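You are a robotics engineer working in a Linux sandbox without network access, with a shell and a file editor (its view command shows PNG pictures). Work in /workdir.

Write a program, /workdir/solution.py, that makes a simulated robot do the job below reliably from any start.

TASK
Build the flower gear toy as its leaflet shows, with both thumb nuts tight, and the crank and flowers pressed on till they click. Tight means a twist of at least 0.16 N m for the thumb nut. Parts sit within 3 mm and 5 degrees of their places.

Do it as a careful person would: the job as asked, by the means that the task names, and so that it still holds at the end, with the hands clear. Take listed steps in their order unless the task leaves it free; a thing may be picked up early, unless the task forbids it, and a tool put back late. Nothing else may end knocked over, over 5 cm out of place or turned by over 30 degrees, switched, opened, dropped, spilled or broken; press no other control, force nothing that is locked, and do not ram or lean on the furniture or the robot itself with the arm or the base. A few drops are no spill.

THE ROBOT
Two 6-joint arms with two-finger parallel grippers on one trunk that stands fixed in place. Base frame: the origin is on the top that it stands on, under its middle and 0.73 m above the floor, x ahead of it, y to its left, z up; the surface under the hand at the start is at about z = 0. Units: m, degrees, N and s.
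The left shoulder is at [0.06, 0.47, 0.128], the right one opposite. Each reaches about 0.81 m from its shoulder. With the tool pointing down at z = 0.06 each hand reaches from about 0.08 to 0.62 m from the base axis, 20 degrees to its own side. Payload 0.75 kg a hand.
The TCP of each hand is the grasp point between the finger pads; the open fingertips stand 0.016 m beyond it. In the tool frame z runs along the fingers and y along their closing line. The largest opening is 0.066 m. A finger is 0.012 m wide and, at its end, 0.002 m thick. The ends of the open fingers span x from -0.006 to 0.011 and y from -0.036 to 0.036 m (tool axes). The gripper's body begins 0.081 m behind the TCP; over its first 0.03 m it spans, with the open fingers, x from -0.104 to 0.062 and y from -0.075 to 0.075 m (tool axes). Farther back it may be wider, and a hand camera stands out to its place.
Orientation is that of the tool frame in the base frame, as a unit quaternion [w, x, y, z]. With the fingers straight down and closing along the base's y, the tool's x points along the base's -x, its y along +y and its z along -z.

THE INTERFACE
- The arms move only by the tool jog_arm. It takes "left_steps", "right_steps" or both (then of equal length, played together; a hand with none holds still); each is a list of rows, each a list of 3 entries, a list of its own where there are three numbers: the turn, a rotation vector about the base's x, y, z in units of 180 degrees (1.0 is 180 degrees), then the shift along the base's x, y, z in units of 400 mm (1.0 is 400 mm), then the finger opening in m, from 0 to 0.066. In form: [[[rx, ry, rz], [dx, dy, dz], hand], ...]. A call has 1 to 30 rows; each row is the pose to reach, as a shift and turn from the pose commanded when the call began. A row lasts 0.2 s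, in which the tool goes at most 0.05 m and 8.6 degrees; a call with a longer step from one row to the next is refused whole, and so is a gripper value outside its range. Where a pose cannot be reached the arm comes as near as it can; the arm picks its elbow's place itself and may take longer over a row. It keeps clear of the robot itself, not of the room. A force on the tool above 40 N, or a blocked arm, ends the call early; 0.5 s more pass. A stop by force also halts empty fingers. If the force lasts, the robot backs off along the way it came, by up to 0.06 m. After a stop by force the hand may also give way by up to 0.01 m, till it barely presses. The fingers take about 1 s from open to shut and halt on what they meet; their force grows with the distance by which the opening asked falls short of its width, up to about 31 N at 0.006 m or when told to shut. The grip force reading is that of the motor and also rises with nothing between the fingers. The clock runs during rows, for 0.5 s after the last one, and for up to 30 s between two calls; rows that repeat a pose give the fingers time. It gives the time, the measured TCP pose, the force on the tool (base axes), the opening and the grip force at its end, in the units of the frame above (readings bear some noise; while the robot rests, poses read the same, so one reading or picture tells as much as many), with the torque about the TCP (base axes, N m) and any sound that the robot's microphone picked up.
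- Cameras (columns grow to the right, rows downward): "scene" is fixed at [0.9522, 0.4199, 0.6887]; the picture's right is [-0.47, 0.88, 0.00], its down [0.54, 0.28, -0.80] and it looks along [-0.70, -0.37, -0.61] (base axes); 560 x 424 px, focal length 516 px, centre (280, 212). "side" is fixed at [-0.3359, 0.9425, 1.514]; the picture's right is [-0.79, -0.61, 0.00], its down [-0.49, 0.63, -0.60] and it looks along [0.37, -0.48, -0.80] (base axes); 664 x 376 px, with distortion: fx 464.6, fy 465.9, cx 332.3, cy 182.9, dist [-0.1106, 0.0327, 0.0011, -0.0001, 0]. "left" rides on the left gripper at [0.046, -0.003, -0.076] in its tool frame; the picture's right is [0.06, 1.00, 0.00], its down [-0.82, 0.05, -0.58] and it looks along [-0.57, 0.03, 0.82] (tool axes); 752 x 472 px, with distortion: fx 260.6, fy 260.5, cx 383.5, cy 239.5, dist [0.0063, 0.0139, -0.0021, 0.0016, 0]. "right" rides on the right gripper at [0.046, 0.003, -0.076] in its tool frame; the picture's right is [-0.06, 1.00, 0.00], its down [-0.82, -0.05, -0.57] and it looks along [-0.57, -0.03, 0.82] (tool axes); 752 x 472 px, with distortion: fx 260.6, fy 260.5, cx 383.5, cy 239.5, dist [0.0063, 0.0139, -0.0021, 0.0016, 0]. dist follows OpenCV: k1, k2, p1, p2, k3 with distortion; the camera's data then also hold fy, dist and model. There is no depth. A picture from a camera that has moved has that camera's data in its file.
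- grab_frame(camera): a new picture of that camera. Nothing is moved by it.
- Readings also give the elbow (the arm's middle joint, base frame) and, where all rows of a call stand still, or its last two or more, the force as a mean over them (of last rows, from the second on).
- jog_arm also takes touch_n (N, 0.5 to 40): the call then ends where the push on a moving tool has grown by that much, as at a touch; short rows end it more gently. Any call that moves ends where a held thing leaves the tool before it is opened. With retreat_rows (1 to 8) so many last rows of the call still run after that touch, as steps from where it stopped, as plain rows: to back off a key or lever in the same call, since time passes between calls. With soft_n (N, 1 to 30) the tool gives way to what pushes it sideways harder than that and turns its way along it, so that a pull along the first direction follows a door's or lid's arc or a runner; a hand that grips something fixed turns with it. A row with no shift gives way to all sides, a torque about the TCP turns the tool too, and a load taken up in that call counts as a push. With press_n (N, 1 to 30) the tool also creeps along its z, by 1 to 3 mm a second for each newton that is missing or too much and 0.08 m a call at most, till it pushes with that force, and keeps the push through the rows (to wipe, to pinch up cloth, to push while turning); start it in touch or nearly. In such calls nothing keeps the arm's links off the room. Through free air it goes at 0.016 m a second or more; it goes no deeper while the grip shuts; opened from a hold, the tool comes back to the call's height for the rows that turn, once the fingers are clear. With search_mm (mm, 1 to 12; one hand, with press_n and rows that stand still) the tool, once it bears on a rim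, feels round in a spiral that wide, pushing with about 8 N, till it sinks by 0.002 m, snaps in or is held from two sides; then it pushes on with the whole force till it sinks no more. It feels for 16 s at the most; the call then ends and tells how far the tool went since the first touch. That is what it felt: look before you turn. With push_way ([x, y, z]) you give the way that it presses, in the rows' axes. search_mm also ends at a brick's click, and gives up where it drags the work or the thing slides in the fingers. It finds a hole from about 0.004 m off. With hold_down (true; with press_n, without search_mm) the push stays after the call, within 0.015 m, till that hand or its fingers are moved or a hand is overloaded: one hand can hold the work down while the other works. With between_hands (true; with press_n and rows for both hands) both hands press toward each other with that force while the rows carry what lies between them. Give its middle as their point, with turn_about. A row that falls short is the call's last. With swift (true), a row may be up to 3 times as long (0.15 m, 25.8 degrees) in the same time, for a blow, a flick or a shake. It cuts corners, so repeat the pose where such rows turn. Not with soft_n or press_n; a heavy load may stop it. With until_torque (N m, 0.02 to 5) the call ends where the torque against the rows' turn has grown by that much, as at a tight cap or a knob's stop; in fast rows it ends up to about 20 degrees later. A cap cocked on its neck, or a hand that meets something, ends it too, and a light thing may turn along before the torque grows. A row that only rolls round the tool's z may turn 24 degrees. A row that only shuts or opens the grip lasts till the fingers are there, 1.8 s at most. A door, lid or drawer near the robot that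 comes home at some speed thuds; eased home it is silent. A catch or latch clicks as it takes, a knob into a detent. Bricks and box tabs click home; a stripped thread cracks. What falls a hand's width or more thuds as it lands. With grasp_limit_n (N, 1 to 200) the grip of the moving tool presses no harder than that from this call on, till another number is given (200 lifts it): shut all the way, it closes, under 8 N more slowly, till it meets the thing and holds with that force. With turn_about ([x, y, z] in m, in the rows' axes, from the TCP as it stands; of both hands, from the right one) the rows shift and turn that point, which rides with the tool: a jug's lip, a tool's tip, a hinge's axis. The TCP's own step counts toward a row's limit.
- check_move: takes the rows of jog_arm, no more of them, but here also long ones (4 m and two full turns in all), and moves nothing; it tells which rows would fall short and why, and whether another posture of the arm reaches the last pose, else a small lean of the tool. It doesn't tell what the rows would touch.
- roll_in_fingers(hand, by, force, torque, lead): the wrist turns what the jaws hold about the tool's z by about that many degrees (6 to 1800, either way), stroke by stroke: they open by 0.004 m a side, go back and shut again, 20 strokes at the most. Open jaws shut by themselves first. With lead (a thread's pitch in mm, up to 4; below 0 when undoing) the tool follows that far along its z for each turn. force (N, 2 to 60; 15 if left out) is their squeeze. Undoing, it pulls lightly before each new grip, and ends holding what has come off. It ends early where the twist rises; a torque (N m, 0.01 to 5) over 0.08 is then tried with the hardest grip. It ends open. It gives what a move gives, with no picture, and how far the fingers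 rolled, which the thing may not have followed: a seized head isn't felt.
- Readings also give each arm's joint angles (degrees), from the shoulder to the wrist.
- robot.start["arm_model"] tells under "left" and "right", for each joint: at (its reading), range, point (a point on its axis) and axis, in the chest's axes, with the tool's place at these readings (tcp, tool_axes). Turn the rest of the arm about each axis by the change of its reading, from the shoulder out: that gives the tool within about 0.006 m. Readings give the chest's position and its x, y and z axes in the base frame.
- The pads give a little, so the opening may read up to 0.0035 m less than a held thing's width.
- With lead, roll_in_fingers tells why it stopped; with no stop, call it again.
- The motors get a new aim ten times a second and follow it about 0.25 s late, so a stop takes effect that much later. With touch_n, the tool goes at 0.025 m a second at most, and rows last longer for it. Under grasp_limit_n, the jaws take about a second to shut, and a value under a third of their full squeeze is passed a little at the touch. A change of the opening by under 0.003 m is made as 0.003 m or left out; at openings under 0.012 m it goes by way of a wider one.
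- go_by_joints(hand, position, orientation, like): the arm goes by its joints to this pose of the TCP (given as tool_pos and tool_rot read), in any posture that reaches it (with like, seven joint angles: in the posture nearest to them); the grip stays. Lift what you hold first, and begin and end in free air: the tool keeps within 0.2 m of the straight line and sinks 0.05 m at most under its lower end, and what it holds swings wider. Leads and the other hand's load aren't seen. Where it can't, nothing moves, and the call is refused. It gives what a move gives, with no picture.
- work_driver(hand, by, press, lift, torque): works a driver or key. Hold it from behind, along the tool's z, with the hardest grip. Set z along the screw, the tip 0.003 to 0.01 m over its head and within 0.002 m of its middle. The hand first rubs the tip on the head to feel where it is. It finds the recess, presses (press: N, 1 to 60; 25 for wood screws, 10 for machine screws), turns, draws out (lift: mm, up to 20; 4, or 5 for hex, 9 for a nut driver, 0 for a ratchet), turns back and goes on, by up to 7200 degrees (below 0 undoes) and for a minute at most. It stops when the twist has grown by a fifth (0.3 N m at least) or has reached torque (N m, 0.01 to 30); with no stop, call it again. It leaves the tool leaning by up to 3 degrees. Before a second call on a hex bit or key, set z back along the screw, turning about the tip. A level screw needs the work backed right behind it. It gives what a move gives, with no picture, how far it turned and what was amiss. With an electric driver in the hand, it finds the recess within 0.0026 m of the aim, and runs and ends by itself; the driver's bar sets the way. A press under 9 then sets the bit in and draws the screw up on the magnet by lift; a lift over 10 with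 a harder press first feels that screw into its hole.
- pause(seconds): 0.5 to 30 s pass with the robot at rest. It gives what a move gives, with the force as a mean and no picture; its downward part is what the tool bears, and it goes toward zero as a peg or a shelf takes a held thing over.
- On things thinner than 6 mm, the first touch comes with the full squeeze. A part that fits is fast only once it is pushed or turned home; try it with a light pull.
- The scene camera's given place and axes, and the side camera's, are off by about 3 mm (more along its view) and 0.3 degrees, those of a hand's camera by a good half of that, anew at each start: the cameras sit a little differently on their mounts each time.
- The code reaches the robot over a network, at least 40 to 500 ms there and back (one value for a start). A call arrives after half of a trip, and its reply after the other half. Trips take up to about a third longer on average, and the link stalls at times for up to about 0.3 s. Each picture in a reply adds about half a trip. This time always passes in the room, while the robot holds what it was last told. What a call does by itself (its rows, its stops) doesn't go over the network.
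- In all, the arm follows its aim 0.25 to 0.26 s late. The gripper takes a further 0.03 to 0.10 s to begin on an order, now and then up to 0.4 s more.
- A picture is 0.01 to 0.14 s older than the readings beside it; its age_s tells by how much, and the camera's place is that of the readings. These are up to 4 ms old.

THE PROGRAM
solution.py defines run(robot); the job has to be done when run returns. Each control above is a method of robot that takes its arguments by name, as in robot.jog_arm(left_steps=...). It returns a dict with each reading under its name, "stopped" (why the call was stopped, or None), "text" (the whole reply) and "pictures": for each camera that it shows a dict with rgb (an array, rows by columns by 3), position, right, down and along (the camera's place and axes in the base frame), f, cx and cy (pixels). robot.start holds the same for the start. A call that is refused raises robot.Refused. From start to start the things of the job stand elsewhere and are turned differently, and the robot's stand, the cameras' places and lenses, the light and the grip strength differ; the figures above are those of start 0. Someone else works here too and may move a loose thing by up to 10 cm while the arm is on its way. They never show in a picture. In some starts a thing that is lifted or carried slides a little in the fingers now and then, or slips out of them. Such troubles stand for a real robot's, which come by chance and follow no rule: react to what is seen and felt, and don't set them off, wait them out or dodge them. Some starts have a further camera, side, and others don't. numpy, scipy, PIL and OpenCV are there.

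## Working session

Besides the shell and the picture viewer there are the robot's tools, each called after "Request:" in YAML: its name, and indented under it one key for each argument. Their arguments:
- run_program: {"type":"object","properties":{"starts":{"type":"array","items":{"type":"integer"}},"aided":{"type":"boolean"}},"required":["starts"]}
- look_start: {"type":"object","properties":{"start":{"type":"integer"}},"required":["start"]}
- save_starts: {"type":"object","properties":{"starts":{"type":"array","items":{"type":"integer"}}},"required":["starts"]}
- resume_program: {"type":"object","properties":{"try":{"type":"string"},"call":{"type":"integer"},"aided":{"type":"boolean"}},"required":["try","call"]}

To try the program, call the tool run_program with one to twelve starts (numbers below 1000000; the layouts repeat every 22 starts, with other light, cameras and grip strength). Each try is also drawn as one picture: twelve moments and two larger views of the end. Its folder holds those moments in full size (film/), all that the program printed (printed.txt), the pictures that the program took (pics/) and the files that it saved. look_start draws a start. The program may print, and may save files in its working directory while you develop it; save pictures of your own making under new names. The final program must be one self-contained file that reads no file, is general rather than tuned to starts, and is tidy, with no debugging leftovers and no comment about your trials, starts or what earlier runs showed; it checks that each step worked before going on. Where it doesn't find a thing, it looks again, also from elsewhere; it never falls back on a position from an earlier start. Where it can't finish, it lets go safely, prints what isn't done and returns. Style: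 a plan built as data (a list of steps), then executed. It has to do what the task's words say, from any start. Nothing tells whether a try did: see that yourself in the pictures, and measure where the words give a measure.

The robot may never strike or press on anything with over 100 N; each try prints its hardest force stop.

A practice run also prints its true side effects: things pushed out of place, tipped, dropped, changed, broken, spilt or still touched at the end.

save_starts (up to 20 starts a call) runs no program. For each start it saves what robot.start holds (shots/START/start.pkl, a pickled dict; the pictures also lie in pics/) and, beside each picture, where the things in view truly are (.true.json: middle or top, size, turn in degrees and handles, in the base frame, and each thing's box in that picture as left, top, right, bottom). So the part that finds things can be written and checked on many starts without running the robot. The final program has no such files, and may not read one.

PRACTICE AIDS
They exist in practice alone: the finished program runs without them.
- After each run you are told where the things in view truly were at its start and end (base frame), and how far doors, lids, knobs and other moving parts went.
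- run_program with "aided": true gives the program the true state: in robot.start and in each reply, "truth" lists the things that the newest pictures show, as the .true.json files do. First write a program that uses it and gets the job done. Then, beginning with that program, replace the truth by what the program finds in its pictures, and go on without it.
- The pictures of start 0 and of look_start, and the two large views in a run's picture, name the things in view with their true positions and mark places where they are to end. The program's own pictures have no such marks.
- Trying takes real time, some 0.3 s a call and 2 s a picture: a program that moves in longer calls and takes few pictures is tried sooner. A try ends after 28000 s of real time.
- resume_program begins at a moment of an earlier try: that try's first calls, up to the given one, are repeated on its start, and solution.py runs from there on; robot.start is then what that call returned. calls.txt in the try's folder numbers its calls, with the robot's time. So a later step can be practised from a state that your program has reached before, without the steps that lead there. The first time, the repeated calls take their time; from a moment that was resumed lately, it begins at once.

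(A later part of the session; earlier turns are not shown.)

```bash
cd /workdir; cat src/c_things.py src/g_parts.py
```

```text
from b_kin import *


# ---------------------------------------------------------------- the things' sizes (mm)

BASE_SIZE, BASE_TOP, AXLE_LINE = (320.0, 116.0), 24.0, 12.0
HOLES = {"green": -94.2, "red": -42.6, "yellow": 6.0, "blue": 51.6, "pink": 94.2}
POSTS = {"left": -140.0, "right": 140.0}
SLOT, SLOT_DEPTH = oblong(60.6, 4.8, (0, -44)), 14.0
BOARD_SIZE, BOARD_TOP = (240.0, 220.0), 17.0
STRIP_SIZE, STRIP_THICK, REST_TOP = (310.0, 30.0), 7.0, 14.0
STRIP_HOLES = [circle(7.75, (u, 0)) for u in HOLES.values()] + [circle(4.5, (u, 0)) for u in POSTS.values()]
TEETH = {"green": 14, "red": 20, "yellow": 12, "blue": 18, "pink": 10}
AXLE_LENGTH, AXLE_STORE = 34.0, [(u, -85.0, 5.0) for u in (-80.0, -40.0, 0.0, 40.0, 80.0)]
PEGS, SIGN_STORE = [(-75, 0), (0, 0), (-75, 75), (0, 75), (70, 75)], (60.0, -75.0, 5.0)
POST_TOP, NUT_SEAT, STUD_TOP, THREAD_PITCH, THREAD_LENGTH = 37.0, 44.4, 54.5, 1.25, 7.6
HUB_TOP, SPIGOT_TOP = 49.6, 58.0
LEAFLET_SIZE, LEAFLET_LEAN = (420.0, 297.0), 26 * DEG


def round_bar(radius, bottom, top, centre=(0, 0), corners=32, start=0.0, **more):
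    return Prism(circle(radius, centre, corners, start), bottom, top, **more)


def block(long, wide, bottom, top, centre=(0, 0)):
    return Prism(oblong(long, wide, centre), bottom, top)


def gear_shape(teeth):
    pitch = 1.5 * teeth
    flank = np.array([[pitch - 4.2, 1.8], [pitch - 0.2, 2.0], [pitch + 2.5, 0.85]])
    tooth = np.r_[flank * [1, -1], flank[::-1]]
    return Shape([round_bar(pitch - 3.75, 0, 10), round_bar(7, 10, 23.2), round_bar(7, 23.2, 25.6, tapers=(1, 0.66)),
                  round_bar(3.2, 25.6, 33), round_bar(3.2, 33, 34, tapers=(1, 0.76))]
                 + [Prism(tooth @ turn(Z * k * 2 * np.pi / teeth)[:2, :2].T, 0, 10) for k in range(teeth)],
                 [(circle(3.2), 0, -1)])


def bulk(*prisms):
    """A plain stand-in for a thing, to keep clear of."""
    return Shape(prisms, step=20)


# A hold: the point between the pads, the width there, the closing lines' angles, how far the fingertips pass the point,
# and the point's place along the tool's x.
Hold = namedtuple("Hold", "centre width lines reach across", defaults=(PAD[0],))
# A kind of part: it looks the same after a turn of 1 / folds about its z. It lies still when tilted about its x by
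# one of its rests, and it rights itself when let go at a tilt up to steady (None: it cannot stand).
Kind = namedtuple("Kind", "shape bulk folds holds rests steady", defaults=((), None))


def gear_kind(teeth):
    tips = 1.5 * teeth + 2.5
    return Kind(gear_shape(teeth), bulk(round_bar(tips, 0, 10, corners=16), round_bar(7, 10, 25, corners=12), round_bar(3.2, 25, 34, corners=8)),
                teeth, [Hold((0, 0, 17.5), 14.0, (0, np.pi / teeth), 5.0), Hold((0, 0, 5), 2 * tips, (0,), 3.5)],
                (np.pi / 2 + np.arctan2(tips - 3.5, 23.5),), 38 * DEG)


GEARS = {colour: gear_kind(teeth) for colour, teeth in TEETH.items()}
FLOWER = Kind(Shape([round_bar(7.4, 0, 9.5), round_bar(9, 9.5, 18.7, corners=6), round_bar(6.4, 18.7, 22, tapers=(1, 0.78), white=True)]
                    + [round_bar(6, 9.5, 18.7, centre, 20) for centre in circle(10.7, corners=6)], [(circle(3.4), 0, -1)]),
              bulk(round_bar(7.4, 0, 9.5, corners=12), round_bar(17.6, 9.5, 18.7, corners=6), round_bar(6, 18.7, 22, corners=8)), 6,
              [Hold((0, 0, 14.1), 30.5, (30 * DEG,), 5.0), Hold((0, 0, 14.1), 33.4, (0,), 5.0), Hold((0, 0, 3), 14.8, (0, 30 * DEG), 2.0)],
              (90 * DEG,), 0.0)
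CRANK_PRISMS = [round_bar(7.5, 0, 9), round_bar(9.5, 9, 18), block(21.1, 9.6, 11, 18, (10.55, 0)),
                round_bar(5.5, 18, 36, (16.4, 0), white=True)]
CRANK = Kind(Shape(CRANK_PRISMS, [(circle(3.4), 0, -1)]), bulk(*CRANK_PRISMS), 1,
             [Hold((16.4, 0, 27), 11.0, np.arange(12) * 30 * DEG, reach) for reach in (4.0, 2.0, 0.5)]
             + [Hold((0, 0, 13.5), 19.0, (90 * DEG, -90 * DEG), 4.0)],
             (90 * DEG, -90 * DEG))
NUT_PRISMS = [round_bar(7, 0, 3), round_bar(14, 3, 13, corners=12, start=15 * DEG)]
NUT = Kind(Shape(NUT_PRISMS, [(circle(4), 0, -1), (circle(4), 13, 1)]), bulk(*NUT_PRISMS), 12,
           [Hold((0, 0, 8), 27.0, (0,), 4.0, 0.5), Hold((0, 0, 6), 27.0, (0,), 2.0, 0.5)], (90 * DEG,), 0.0)
NUT_FLIP = pose((0, 0, 16), turn(X * np.pi))
AXLE = Kind(Shape([round_bar(3, 0, 0.6, tapers=(0.8, 1)), round_bar(3, 0.6, 33.4), round_bar(3, 33.4, 34, tapers=(1, 0.8))], step=0.7),
            bulk(round_bar(3, 0, 34, corners=8)), 24, [Hold((0, 0, 24), 6.0, (0,), 5.0)])
SIGN = Kind(Shape([block(60, 4, 0, 42)]), bulk(block(60, 4, 0, 42)), 1, [Hold((0, 0, 32), 4.0, (90 * DEG, -90 * DEG), 6.0)])
STRIP = Kind(Shape([block(*STRIP_SIZE, 0, STRIP_THICK)], [(hole, STRIP_THICK, 1) for hole in STRIP_HOLES], step=2),
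             bulk(block(*STRIP_SIZE, 0, STRIP_THICK)), 1, [Hold((0, 0, 4), 30.0, (90 * DEG, -90 * DEG), 4.0)])

SCENERY = {
    "base": bulk(block(*BASE_SIZE, 0, BASE_TOP), *[round_bar(radius, BASE_TOP, top, (u, AXLE_LINE), 12) for u in POSTS.values()
                                                   for radius, top in ((8, POST_TOP), (4, STUD_TOP))]),
    "gear board": bulk(block(*BOARD_SIZE, 0, BOARD_TOP)),
    "flower board": bulk(block(*BOARD_SIZE, 0, BOARD_TOP), *[round_bar(2.8, BOARD_TOP, 24, peg, 8) for peg in PEGS]),
    "strip": bulk(block(*STRIP_SIZE, REST_TOP, REST_TOP + STRIP_THICK)),
}
REST = bulk(block(248, 50, 0, 3), *[block(12, 50, 3, REST_TOP, (u, 0)) for u in (-118, 118)])
LEAFLET = bulk(block(LEAFLET_SIZE[0] + 6, 40, -20, LEAFLET_SIZE[1], (0, 17)))
ROBOT_FEET = bulk(round_bar(48, 0, 90, corners=12), round_bar(25, 90, 900, corners=8),
                  *[round_bar(105, 0, 150, shoulder_of(hand)[:2], 12) for hand in SIDE])
from f_arm import *
from scipy import ndimage
from scipy.spatial import ConvexHull


# ---------------------------------------------------------------- finding the parts

# Bands of hue (from, to) with their least saturation, and whether the colour may burn out to white.
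TINTS = {"red": ([(-5, 13, 0.42)], False), "pink": ([(-40, -5, 0.09)], True), "green": ([(90, 150, 0.18)], False),
         "blue": ([(205, 232, 0.3)], False), "yellow": ([(43, 68, 0.22), (37, 62, 0.58)], True)}


def table_white(view, survey):
    """The colour of the bare table, scaled to a green of one; None if too little of it is in view."""
    grid = np.stack(np.meshgrid(np.arange(120, 440, 8.0), np.arange(-520, 520, 8.0), [0.0]), -1).reshape(-1, 3)
    hidden = view.blind.copy()
    for name in survey.known:
        view.paint(hidden, placed(survey.frame(name), SCENERY[name].corners[0] * [1.06, 1.25, 1]))
    grid = grid[view.shows(grid, hidden)]
    if len(grid) < 100:
        return None
    colours = sampled(view.rgb, view.pixels(grid)[None])[0] + 1.0
    return np.median(colours / colours[:, 1:2], 0)


def tinted(view, tint, white, with_glare=False):
    """The mask of the pixels that have this tint."""
    if not view.masks:
        hue, saturation, value = cv2.split(cv2.cvtColor(np.float32(view.rgb / white / 255), cv2.COLOR_RGB2HSV))
        for name, (bands, _) in TINTS.items():
            mask = np.any([((hue - low) % 360 < high - low) & (saturation > least) for low, high, least in bands], 0)
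            mask = (mask & (value > 0.16) & (view.blind == 0)).astype(np.uint8)
            view.masks[name] = cv2.morphologyEx(mask, cv2.MORPH_OPEN, np.ones((2, 2)))
    if with_glare and TINTS[tint][1]:
        return view.masks[tint] | ((view.rgb.min(2) > 205) & (view.blind == 0))
    return view.masks[tint]


def clearance(points, solids, enough=15.0):
    """The least distance of the points from the table and the solids, counted up to enough; below 0 inside."""
    least = min(points[:, 2].min(), enough)
    for shape, frame in solids:
        local, margin = placed(inverse(frame), points), max(least, 0)
        local = local[((local > shape.low - margin) & (local < shape.high + margin)).all(1)]
        if len(local):
            least = min(least, -shape.depths(local).max())
    return float(least)


def part_edges(view, shape, frame, reach, screens=()):
    """Matches the edges of a shape that no screen (shape, frame) hides. Gives the match and the shape's points."""
    points, ways, outer = shape.edges(placed(inverse(frame), view.eye))
    world = placed(frame, points)
    for other, place in screens:
        if len(world):
            into = inverse(place)
            clear = other.first_hit(placed(into, view.eye), placed(into, world)) > 0.99
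            points, ways, outer, world = points[clear], ways[clear], outer[clear], world[clear]
    edges = Edges(view, view.rgb, world, ways @ frame[:3, :3].T, reach, least=5.0)
    edges.outer = outer
    return edges, points


def belief(frame, about, spreads):
    """The information on a frame that may shift and turn by these spreads at another frame, in that one's axes."""
    carry = np.kron(np.eye(2), about[:3, :3].T)
    carry[:3, 3:] = -about[:3, :3].T @ cross_matrix(about[:3, 3] - frame[:3, 3])
    return carry.T @ np.diag(1 / np.square(spreads)) @ carry


def refine(shape, frame, views, reach, screens=(), prior=np.diag([0.01] * 3 + [4.0] * 3)):
    """Fits a shape's edges in the pictures, from a pose near the right one."""
    start = frame
    for reach in shrinking(reach):
        matches = [part_edges(view, shape, frame, reach, screens) for view in views]
        for _ in range(3):
            information, pull = prior.copy(), prior @ twist_between(frame, start)
            for edges, points in matches:
                gaps, slope, at = edges.misfit(placed(frame, points))
                rows = twist_slope(slope, at, frame[:3, 3])
                weights = np.minimum(edges.strength / 25, 1) * np.where(edges.outer, 1, 0.5)
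                weighted = rows.T * robust_weights(gaps, reach / 2.5) * weights[edges.found]
                information += weighted @ rows
                pull += weighted @ gaps
            frame = nudged(frame, np.linalg.solve(information, pull))
    return frame


def support(shape, frame, views, screens=()):
    """How much of a shape's edges the pictures show in their places, and how much they should."""
    matched = total = 0.0
    for view in views:
        edges, _ = part_edges(view, shape, frame, 2, screens)
        weights = np.where(edges.outer, 1, 0.5)
        matched += (weights * edges.found * np.exp(-0.5 * (edges.offsets / 0.6) ** 2) * np.minimum(edges.strength / 15, 1)).sum()
        total += (weights * edges.open).sum()
    return np.array([matched, total])


def agreement(shape, frame, views, screens=()):
    matched, total = support(shape, frame, views, screens)
    return matched / (total + 10)


def coloured_spots(views, masks, xs, ys):
    """Places where the pictures agree on a coloured patch, the best first."""
    grid = np.stack(np.meshgrid(np.arange(*xs, 4.0), np.arange(*ys, 4.0), [10.0, 20.0, 30.0], indexing="ij"), -1)
    hits, seen = np.zeros((2,) + grid.shape[:3])
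    for view, mask in zip(views, masks):
        at = view.pixels(grid.reshape(len(grid), -1, 3))
        weight = (200 / np.linalg.norm(grid - view.eye, axis=-1)) ** 2
        hits += weight * sampled(mask, at, cv2.INTER_NEAREST).reshape(weight.shape)
        seen += weight * (sampled(view.blind, at, cv2.INTER_NEAREST, 1) == 0).reshape(weight.shape)
    votes = ndimage.uniform_filter(hits / (seen + 0.15), (5, 5, 1))
    peaks = (votes == ndimage.maximum_filter(votes, (9, 9, 5))) & (votes > 0.18)
    return list(grid[peaks][np.argsort(-votes[peaks])])


def patch_at(view, mask, spot, radius):
    """The outline (pixels) of the coloured patch at a spot, and which of its corners are its own."""
    sight = turn_onto(Z, unit(spot - view.eye))
    near, core = np.zeros((2,) + mask.shape, np.uint8)
    view.paint(near, spot + lifted(circle(radius + 12), 0) @ sight.T)
    view.paint(core, spot + lifted(circle(0.6 * radius), 0) @ sight.T)
    count, labels = cv2.connectedComponents(mask & near)
    sizes = np.bincount(labels[core > 0], minlength=count + 1)[1:]
    if sizes.max() < 15:
        return np.zeros((0, 2)), np.zeros(0, bool)
    patch = np.isin(labels, 1 + np.flatnonzero(sizes > 0.15 * sizes.max()))
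    hull = cv2.convexHull(np.argwhere(patch)[:, ::-1].astype(np.int32))[:, 0]
    return hull, cv2.dilate(view.blind | (1 - near), np.ones((5, 5)))[hull[:, 1], hull[:, 0]] == 0


def tangent_planes(views, masks, spot, radius):
    """Planes through the eyes that touch the coloured patch: outward normals, and distances from the spot."""
    planes = [np.zeros((0, 4))]
    for view, mask in zip(views, masks):
        hull, own = patch_at(view, mask, spot, radius)
        if len(hull):
            sight, ways = turn_onto(Z, unit(spot - view.eye)), circle(1.0, corners=12)
            rays = view.rays(hull) @ sight
            reach = rays[:, :2] / rays[:, 2:] @ ways.T
            normals = (unit(np.c_[ways, -reach.max(0)]) @ sight.T)[own[reach.argmax(0)]]
            planes.append(np.c_[normals, normals @ (view.eye - spot)])
    return np.concatenate(planes)


def attitudes(count, spins):
    """Turns that point z evenly all round, upright first, each with these spins about z."""
    heights = np.linspace(1, -1, count)
    azimuths = np.arange(count) * np.pi * (3 - np.sqrt(5))
    return Rotation.from_euler("ZYZ", [(azimuth, np.arccos(height), spin - azimuth)
                                       for azimuth, height in zip(azimuths, heights) for spin in spins]).as_matrix()


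def coloured_hull(shape):
    points = np.concatenate([corners for corners, white in zip(shape.corners, shape.white) if not white])
    return points[ConvexHull(points).vertices]


def likely_poses(kind, planes, spot, floors, count):
    """Poses of a part that fit the patch's tangent planes and reach down to one of the floors (heights)."""
    shape, normals = kind.shape, planes[:, :3]
    points = coloured_hull(shape) - shape.middle
    turns = attitudes(240, np.arange(0, 2 * np.pi / kind.folds - 1e-6, 20 * DEG))
    left = planes[:, 3] - np.concatenate([(normals @ some @ points.T).max(2) for some in np.array_split(turns, 12)])
    weights = np.ones_like(left)
    for _ in range(5):
        weighted = normals.T * weights[:, None]
        shifts = np.linalg.solve(weighted @ normals + 0.01 * np.eye(3), weighted @ left[..., None])[..., 0]
        misses = left - shifts @ normals.T
        weights = 1 / (1 + (misses / np.where(misses < 0, 1.0, 2.0)) ** 2)
    lowest = spot[2] + shifts[:, 2] + (turns[:, 2] @ (kind.bulk.points - shape.middle).T).min(1)
    costs = (np.log1p(misses ** 2) * np.where(misses < 0, 0.6, 1)).sum(1)
    costs += 4 * np.log1p(np.abs(lowest[:, None] - floors).min(1) ** 2 / 9)
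    poses, best = [], 0
    while len(poses) < count:
        poses.append(pose(spot + shifts[best] - turns[best] @ shape.middle, turns[best]))
        alike = turns[:, :, 2] @ turns[best, :, 2] > np.cos(24 * DEG)
        costs[alike & ((turns[:, :, 0] @ turns[best, :, 0] > 0.7) | (kind.folds > 1))] = np.inf
        best = np.argmin(costs)
    return poses


def best_spin(kind, frame, views, screens):
    spins = np.arange(6 if kind.folds > 1 else 1) * 2 * np.pi / kind.folds / 6
    return max((frame @ flat_pose(0, 0, spin) for spin in spins), key=lambda spun: agreement(kind.shape, spun, views, screens))


def merit(kind, frame, views, planes, spot, solids):
    """How well a pose explains the pictures: by the edges, by the patch's outline, and by resting on something."""
    misses = planes[:, 3] - ((placed(frame, coloured_hull(kind.shape)) - spot) @ planes[:, :3].T).max(0)
    outline = np.mean(1 / (1 + (misses / np.where(misses < 0, 3.0, 2.0)) ** 2))
    gap = clearance(placed(frame, np.r_[kind.shape.points, kind.shape.edge_points]), solids)
    return agreement(kind.shape, frame, views, solids) * outline ** 0.5 / (1 + (max(abs(gap) - 1.5, 0) / 5) ** 2)


def recognise(kind, views, masks, spot, floors, solids, thorough):
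    """The best pose of a part at a spot, with its merit."""
    planes = tangent_planes(views, masks, spot, kind.shape.radius)
    if len(planes) < 10:
        return 0.0, None
    results = []
    for guess in likely_poses(kind, planes, spot, floors, 20 if thorough else 5):
        for reach in (4, 7) if thorough else (4,):
            frame = refine(kind.shape, best_spin(kind, guess, views[:2], solids), views[:3], reach, solids)
            frame = refine(kind.shape, best_spin(kind, frame, views[:2], solids), views, 3, solids)
            results.append((merit(kind, frame, views, planes, spot, solids), frame))
    worth, frame = max(results, key=lambda result: result[0])
    if kind is NUT:
        twins = frame, refine(NUT.shape, frame @ NUT_FLIP, views, 2, solids)
        frame = max(twins, key=lambda twin: support(NUT.shape, twin, views, solids) @ (1, -0.35))
    return worth, frame


def find_leaflet(views, solids):
    """The leaflet's pose (the middle of its foot, z up its face), by the brightness within its rim."""
    wide, lean = LEAFLET_SIZE[0] / 2, pose(axes=turn(-X * LEAFLET_LEAN))
    foot = np.arange(10 - wide, wide, 20)[:, None] * X
    rising = np.arange(10, 130, 12)[:, None] * lean[:3, 2]
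    inner, outer = (np.r_[foot + beside, rising + half * X, rising - half * X]
                    for beside, half in ((4 * lean[:3, 2], wide - 4), (-4 * Y, wide + 4)))
    best = flat_pose(480, 0, -90 * DEG)
    for spans in ((0, 81, 12 * DEG), (210, 3, 0), (12, 6, 2 * DEG)):
        axes = [np.arange(-span, span + step / 2, step) for span, step in zip(spans, (3, 3, 0.5 * DEG))]
        frames = best @ np.array([flat_pose(*guess) for guess in np.stack(np.meshgrid(*axes), -1).reshape(-1, 3)])
        points = np.r_[inner, outer] @ frames[:, :3, :3].transpose(0, 2, 1) + frames[:, None, :3, 3]
        contrast = np.zeros(len(frames))
        for view in views:
            hidden, at = view.blind.copy(), view.pixels(points)
            for shape, frame in solids:
                view.paint(hidden, placed(frame, shape.corners[0]))
            shown = sampled(cv2.dilate(hidden, np.ones((5, 5))), at, cv2.INTER_NEAREST, 1) == 0
            inside, outside = np.split(np.where(shown, np.log(sampled(view.rgb, at).min(2) + 10.0), np.nan), 2, 1)
            contrast += np.nansum(np.clip(inside - outside, -0.3, 0.3), 1)
        best = frames[np.argmax(contrast)]
    return best @ lean
```

```bash
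cd /workdir; cat dev/tail.py dev/build.py dev/ed.py; cat src/a_geom.py
```

```text
import os,pickle,time,traceback,sys,resource
np.set_printoptions(precision=2,suppress=True,linewidth=200)
def log(*a): print(*a,file=LOG,flush=True)
def show(t): return t*[1,1,1,1/DEG,1/DEG,1/DEG]
def describe(T): return 'tilt%d yaw%d'%(angle_between(T[:3,2],-Z)/DEG,np.arctan2(-T[0,1],T[1,1])/DEG)
class Rec:
    def __init__(s,r): s.r=r; s.start=r.start; s.Refused=r.Refused; s.n=0; s.last={k:v for k,v in r.start.items() if k!='pictures'}; s.log=[]; os.makedirs('snaps',exist_ok=True); s.calls=0; s.tag=''
    def grab_frame(s,camera):
        r=s.r.grab_frame(camera=camera); s.calls+=1
        d=dict(r['pictures'][camera]); d.update(cam=camera,read=s.last,truth=r.get('truth'),tag=s.tag); d['rgb']=cv2.imencode('.jpg',d['rgb'][...,::-1],[1,97,cv2.IMWRITE_JPEG_SAMPLING_FACTOR,cv2.IMWRITE_JPEG_SAMPLING_FACTOR_444])[1]
        pickle.dump(d,open(f'snaps/{s.n:03d}_{camera}.pkl','wb')); s.n+=1
        return r
    def __getattr__(s,name):
        f=getattr(s.r,name)
        def g(**kw):
            r=f(**kw); s.calls+=1
            s.last={k:v for k,v in r.items() if k not in('pictures','truth')}
            s.log.append((s.calls,name,kw,s.last))
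            extra=[l for l in r['text'].split('\n') if not l.startswith(('t:','left_','right_','chest','left joints','right joints'))]
            if extra: log('   >>',s.calls,name,' | '.join(extra)[:300])
            return r
        return g
def state_of(crew):
    b=crew.bench
    return dict(survey=b.survey.__dict__,parts={n:{k:v for k,v in p.__dict__.items() if k not in('survey','kind')} for n,p in b.parts.items()},whites=b.whites,others={k:v[1] for k,v in b.others.items()},
        hands={h:dict(aim=a.aim,grip=a.grip,seats=a.seats,joints=a.joints) for h,a in crew.hands.items()},calls=crew.robot.calls)
def restore(crew,d):
    b=crew.bench; b.survey.__dict__.update(d['survey']); b.whites=d['whites']
    for n,p in d['parts'].items(): b.parts[n].__dict__.update(p)
    for k,F in d['others'].items(): b.others[k]=({'robot':ROBOT_FEET,'rest':REST,'leaflet':LEAFLET}[k],F)
    for h,a in d['hands'].items(): crew.hands[h].__dict__.update(a)
    crew.robot.calls=d['calls']
def run(robot):
    global LOG
    LOG=open('log.txt','w'); robot=Rec(robot); crew=Crew(robot); first=0; t0=time.time()
    if 'resume' in OPTS:
        r,k=OPTS['resume'].split(':'); first=int(k); restore(crew,pickle.load(open(f'/workdir/runs/{r}/state{first:02d}.pkl','rb')))
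    try:
        for k,(name,*args) in enumerate(PLAN):
            if k<first or k in eval(OPTS.get('skip','()')): continue
            pickle.dump(state_of(crew),open(f'state{k:02d}.pkl','wb'))
            if k>=int(OPTS.get('stop',99)): break
            log('STEP',k,name,args,'call',robot.calls,'t',robot.last['t'],'real %.0f cpu %.0f'%(time.time()-t0,time.process_time()))
            (crew.do if hasattr(crew,'do') else lambda n,*a:getattr(crew,n)(*a))(name,*args)
        pickle.dump(state_of(crew),open(f'state{len(PLAN):02d}.pkl','wb'))
        log('END call',robot.calls,'real %.0f cpu %.0f'%(time.time()-t0,time.process_time()),'MB',resource.getrusage(0).ru_maxrss//1000)
    except Exception as e:
        pickle.dump(state_of(crew),open('state99.pkl','wb')); log('call',robot.calls)
        log(traceback.format_exc()); print('FAILED at step',k,name,args,repr(e))
    pickle.dump(robot.log,open('log.pkl','wb'))
"""python3 dev/build.py [final | resume RUN STEP] [stop=N]"""
import sys,glob,re
args=sys.argv[1:]; final='final' in args
imports=[]; body=[]
for f in sorted(glob.glob('/workdir/src/[a-z]_*.py')):
    lines=[]
    for l in open(f).read().split('\n'):
        if re.match(r'from [a-z]_\w+ import \*',l): continue
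        if re.match(r'(import|from) ',l): imports.append(l); continue
        if final and l.rstrip().endswith('#dbg'): continue
        lines.append(l)
    body.append('\n'.join(lines).strip('\n'))
imports=list(dict.fromkeys(imports))
std=[i for i in imports if re.search(r'collections|itertools|functools|dataclasses',i)]; rest=sorted((i for i in imports if i not in std),key=lambda i:(i.startswith('from'),i))
head=open('/workdir/src/head.txt').read() if glob.glob('/workdir/src/head.txt') else ''
text=head+'\n'.join(std)+'\n\n'+'\n'.join(rest)+'\n\n'+'\n\n\n'.join(body)+'\n'
if not final:
    opts=dict(a.split('=') for a in args if '=' in a)
    text+='\nOPTS=%r\n'%opts+open('/workdir/dev/tail.py').read()
    if 'exp' in opts: text+='\n'+open('/workdir/dev/%s.py'%opts['exp']).read()
open('/workdir/solution.py','w').write(text); compile(text,'solution.py','exec'); print(len(text.split('\n')),'lines')
def sub(p,pairs):
    p='/workdir/src/'+p; s=open(p).read()
    for a,b in pairs:
        if isinstance(a,tuple):
            i=s.index(a[0]); j=s.index(a[1],i+1) if a[1] else len(s); s=s[:i]+b+s[j:]
        else:
            assert s.count(a)==1,(p,a,s.count(a)); s=s.replace(a,b)
    open(p,'w').write(s)
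from collections import namedtuple

import cv2
import numpy as np
from scipy.spatial.transform import Rotation

DEG = np.pi / 180
X, Y, Z = np.eye(3)


# ---------------------------------------------------------------- geometry

def unit(v):
    return v / np.maximum(np.linalg.norm(v, axis=-1, keepdims=True), 1e-12)


def length(v):
    return float(np.linalg.norm(v))


def angle_between(a, b):
    return float(np.arccos(np.clip(unit(a) @ unit(b), -1, 1)))


def wrapped(angle, period=2 * np.pi):
    return (angle + period / 2) % period - period / 2


def heading(angle):
    return np.array([np.cos(angle), np.sin(angle), 0.0])


def turn(vector):
    return cv2.Rodrigues(np.asarray(vector, float))[0]


def turn_vector(matrix):
    return Rotation.from_matrix(matrix).as_rotvec()


def turn_onto(a, b):
    """The smallest turn that takes direction a onto direction b."""
    axis = np.cross(a, b)
    if length(axis) < 1e-9:
        axis = np.cross(a, X if abs(a[0]) < 0.9 else Y)
    return turn(unit(axis) * angle_between(a, b))


def pose(place=(0, 0, 0), axes=np.eye(3)):
    result = np.eye(4)
    result[:3, :3], result[:3, 3] = axes, place
    return result


def flat_pose(x, y, yaw, z=0.0):
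    return pose((x, y, z), turn(Z * yaw))


def inverse(frame):
    return pose(-frame[:3, 3] @ frame[:3, :3], frame[:3, :3].T)


def placed(frame, points):
    return np.asarray(points, float) @ frame[:3, :3].T + frame[:3, 3]


def shifted(frame, shift):
    return pose(frame[:3, 3] + shift, frame[:3, :3])


def nudged(frame, twist):
    """The frame after a shift and a turn about its own origin, both in outer axes."""
    return pose(frame[:3, 3] + twist[:3], turn(twist[3:]) @ frame[:3, :3])


def twist_between(start, end):
    return np.r_[end[:3, 3] - start[:3, 3], turn_vector(end[:3, :3] @ start[:3, :3].T)]


def cross_matrix(v):
    return np.array([[0, -v[2], v[1]], [v[2], 0, -v[0]], [-v[1], v[0], 0]])


def yaw_of(frame):
    return float(np.arctan2(frame[1, 0], frame[0, 0]))


def circle(radius, centre=(0, 0), corners=32, start=0.0):
    angles = start + np.arange(corners) * 2 * np.pi / corners
    return np.c_[np.cos(angles), np.sin(angles)] * radius + centre


def oblong(long, wide, centre=(0, 0)):
    return np.array([[-1, -1], [1, -1], [1, 1], [-1, 1]]) * [long / 2, wide / 2] + centre


def lifted(outline, z):
    return np.c_[outline, np.full(len(outline), float(z))]


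def along_outline(outline, step):
    """Evenly spaced points of a closed outline, their directions and their sides' numbers."""
    sides = np.roll(outline, -1, 0) - outline
    ends = np.cumsum(np.linalg.norm(sides, axis=1))
    count = max(int(ends[-1] / step), 10)
    at = (np.arange(count) + 0.5) * ends[-1] / count
    side = np.searchsorted(ends, at)
    ways = unit(sides)[side]
    return outline[side] + sides[side] - ways * (ends[side] - at)[:, None], ways, side


Prism = namedtuple("Prism", "outline bottom top tapers white", defaults=((1.0, 1.0), False))


class Shape:
    """A solid of convex prisms along z, with the rims of its holes (outline, z, facing)."""

    def __init__(self, prisms, rims=(), step=1.0):
        self.corners, self.white = [], [prism.white for prism in prisms]
        planes, self.first, points, ways, faces = [], [], [], [], []
        for outline, bottom, top, tapers, _ in prisms:
            first, sides, centre = len(planes), len(outline), outline.mean(0)
            low, high = (lifted(centre + (outline - centre) * taper, z) for taper, z in zip(tapers, (bottom, top)))
            self.corners.append(np.r_[low, high])
            self.first.append(first)
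            outward = unit(np.cross(np.roll(low, -1, 0) - low, high - low))
            planes += list(np.c_[outward, (outward * low).sum(1)]) + [[0, 0, -1, -bottom], [0, 0, 1, top]]
            for ring, cap, sense in ((low, sides, -1), (high, sides + 1, 1)):
                at, way, side = along_outline(ring[:, :2], step)
                points.append(lifted(at, ring[0, 2]))
                ways.append(lifted(way, 0) * sense)
                faces.append(np.c_[np.full(len(side), cap), side] + first)
            count = max(int((top - bottom) / step), 1)
            for share in (np.arange(count) + 0.5) / count:
                points.append(low + share * (high - low))
                ways.append(unit(high - low))
                faces.append(np.c_[np.roll(np.arange(sides), 1), np.arange(sides)] + first)
        self.planes, self.points = np.array(planes, float), np.concatenate(self.corners)
        self.low, self.high = self.points.min(0), self.points.max(0)
        self.middle = (self.low + self.high) / 2
        self.radius = np.linalg.norm(self.points - self.middle, axis=1).max()
        points, ways, faces = map(np.concatenate, (points, ways, faces))
        beside = self.planes[faces[:, 1], :3] + self.planes[faces[:, 0], :3] * np.where(ways[:, 2:] == 0, -1, 1)
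        bare = self.depths(points + 0.02 * beside) < 0
        self.edge_points, self.edge_ways, self.edge_faces = points[bare], ways[bare], faces[bare]
        self.rims = [(lifted(at, z), lifted(way, 0) * -facing, facing)
                     for outline, z, facing in rims for at, way, _ in [along_outline(outline, step)]]

    def depths(self, points):
        """How deep each point lies in the solid; below zero outside it."""
        heights = points @ self.planes[:, :3].T - self.planes[:, 3]
        return -np.maximum.reduceat(heights, self.first, axis=1).min(1)

    def first_hit(self, eye, points):
        """Where the rays from the eye enter the solid: 1 at the point, infinity for a miss."""
        slope = (points - eye) @ self.planes[:, :3].T
        slope[np.abs(slope) < 1e-9] = 1e-9
        at = (self.planes[:, 3] - self.planes[:, :3] @ eye) / slope
        enter = np.maximum.reduceat(np.where(slope < 0, at, -np.inf), self.first, axis=1)
        leave = np.minimum.reduceat(np.where(slope > 0, at, np.inf), self.first, axis=1)
        return np.where((enter < leave) & (leave > 0), enter, np.inf).min(1)

    def edges(self, eye):
        """The edge points seen from the eye, their directions, and which of them bound the silhouette."""
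        facing = (self.planes[:, :3] @ eye > self.planes[:, 3])[self.edge_faces]
        upright = self.edge_ways[:, 2] != 0
        keep = np.where(upright, facing[:, 0] != facing[:, 1], facing.any(1))
        points = [self.edge_points[keep]]
        ways = [(self.edge_ways * np.where(facing[:, 0], 1, -1)[:, None])[keep]]
        for at, way, side in self.rims:
            if (eye[2] - at[0, 2]) * side > 0:
                points.append(at)
                ways.append(way)
        points, ways = np.concatenate(points), np.concatenate(ways)
        distance = np.linalg.norm(points - eye, axis=1)
        hit = self.first_hit(eye, points + 0.05 * unit(np.cross(points - eye, ways)))
        seen = hit > 1 - 0.6 / distance
        return points[seen], ways[seen], np.isinf(hit[seen])
```

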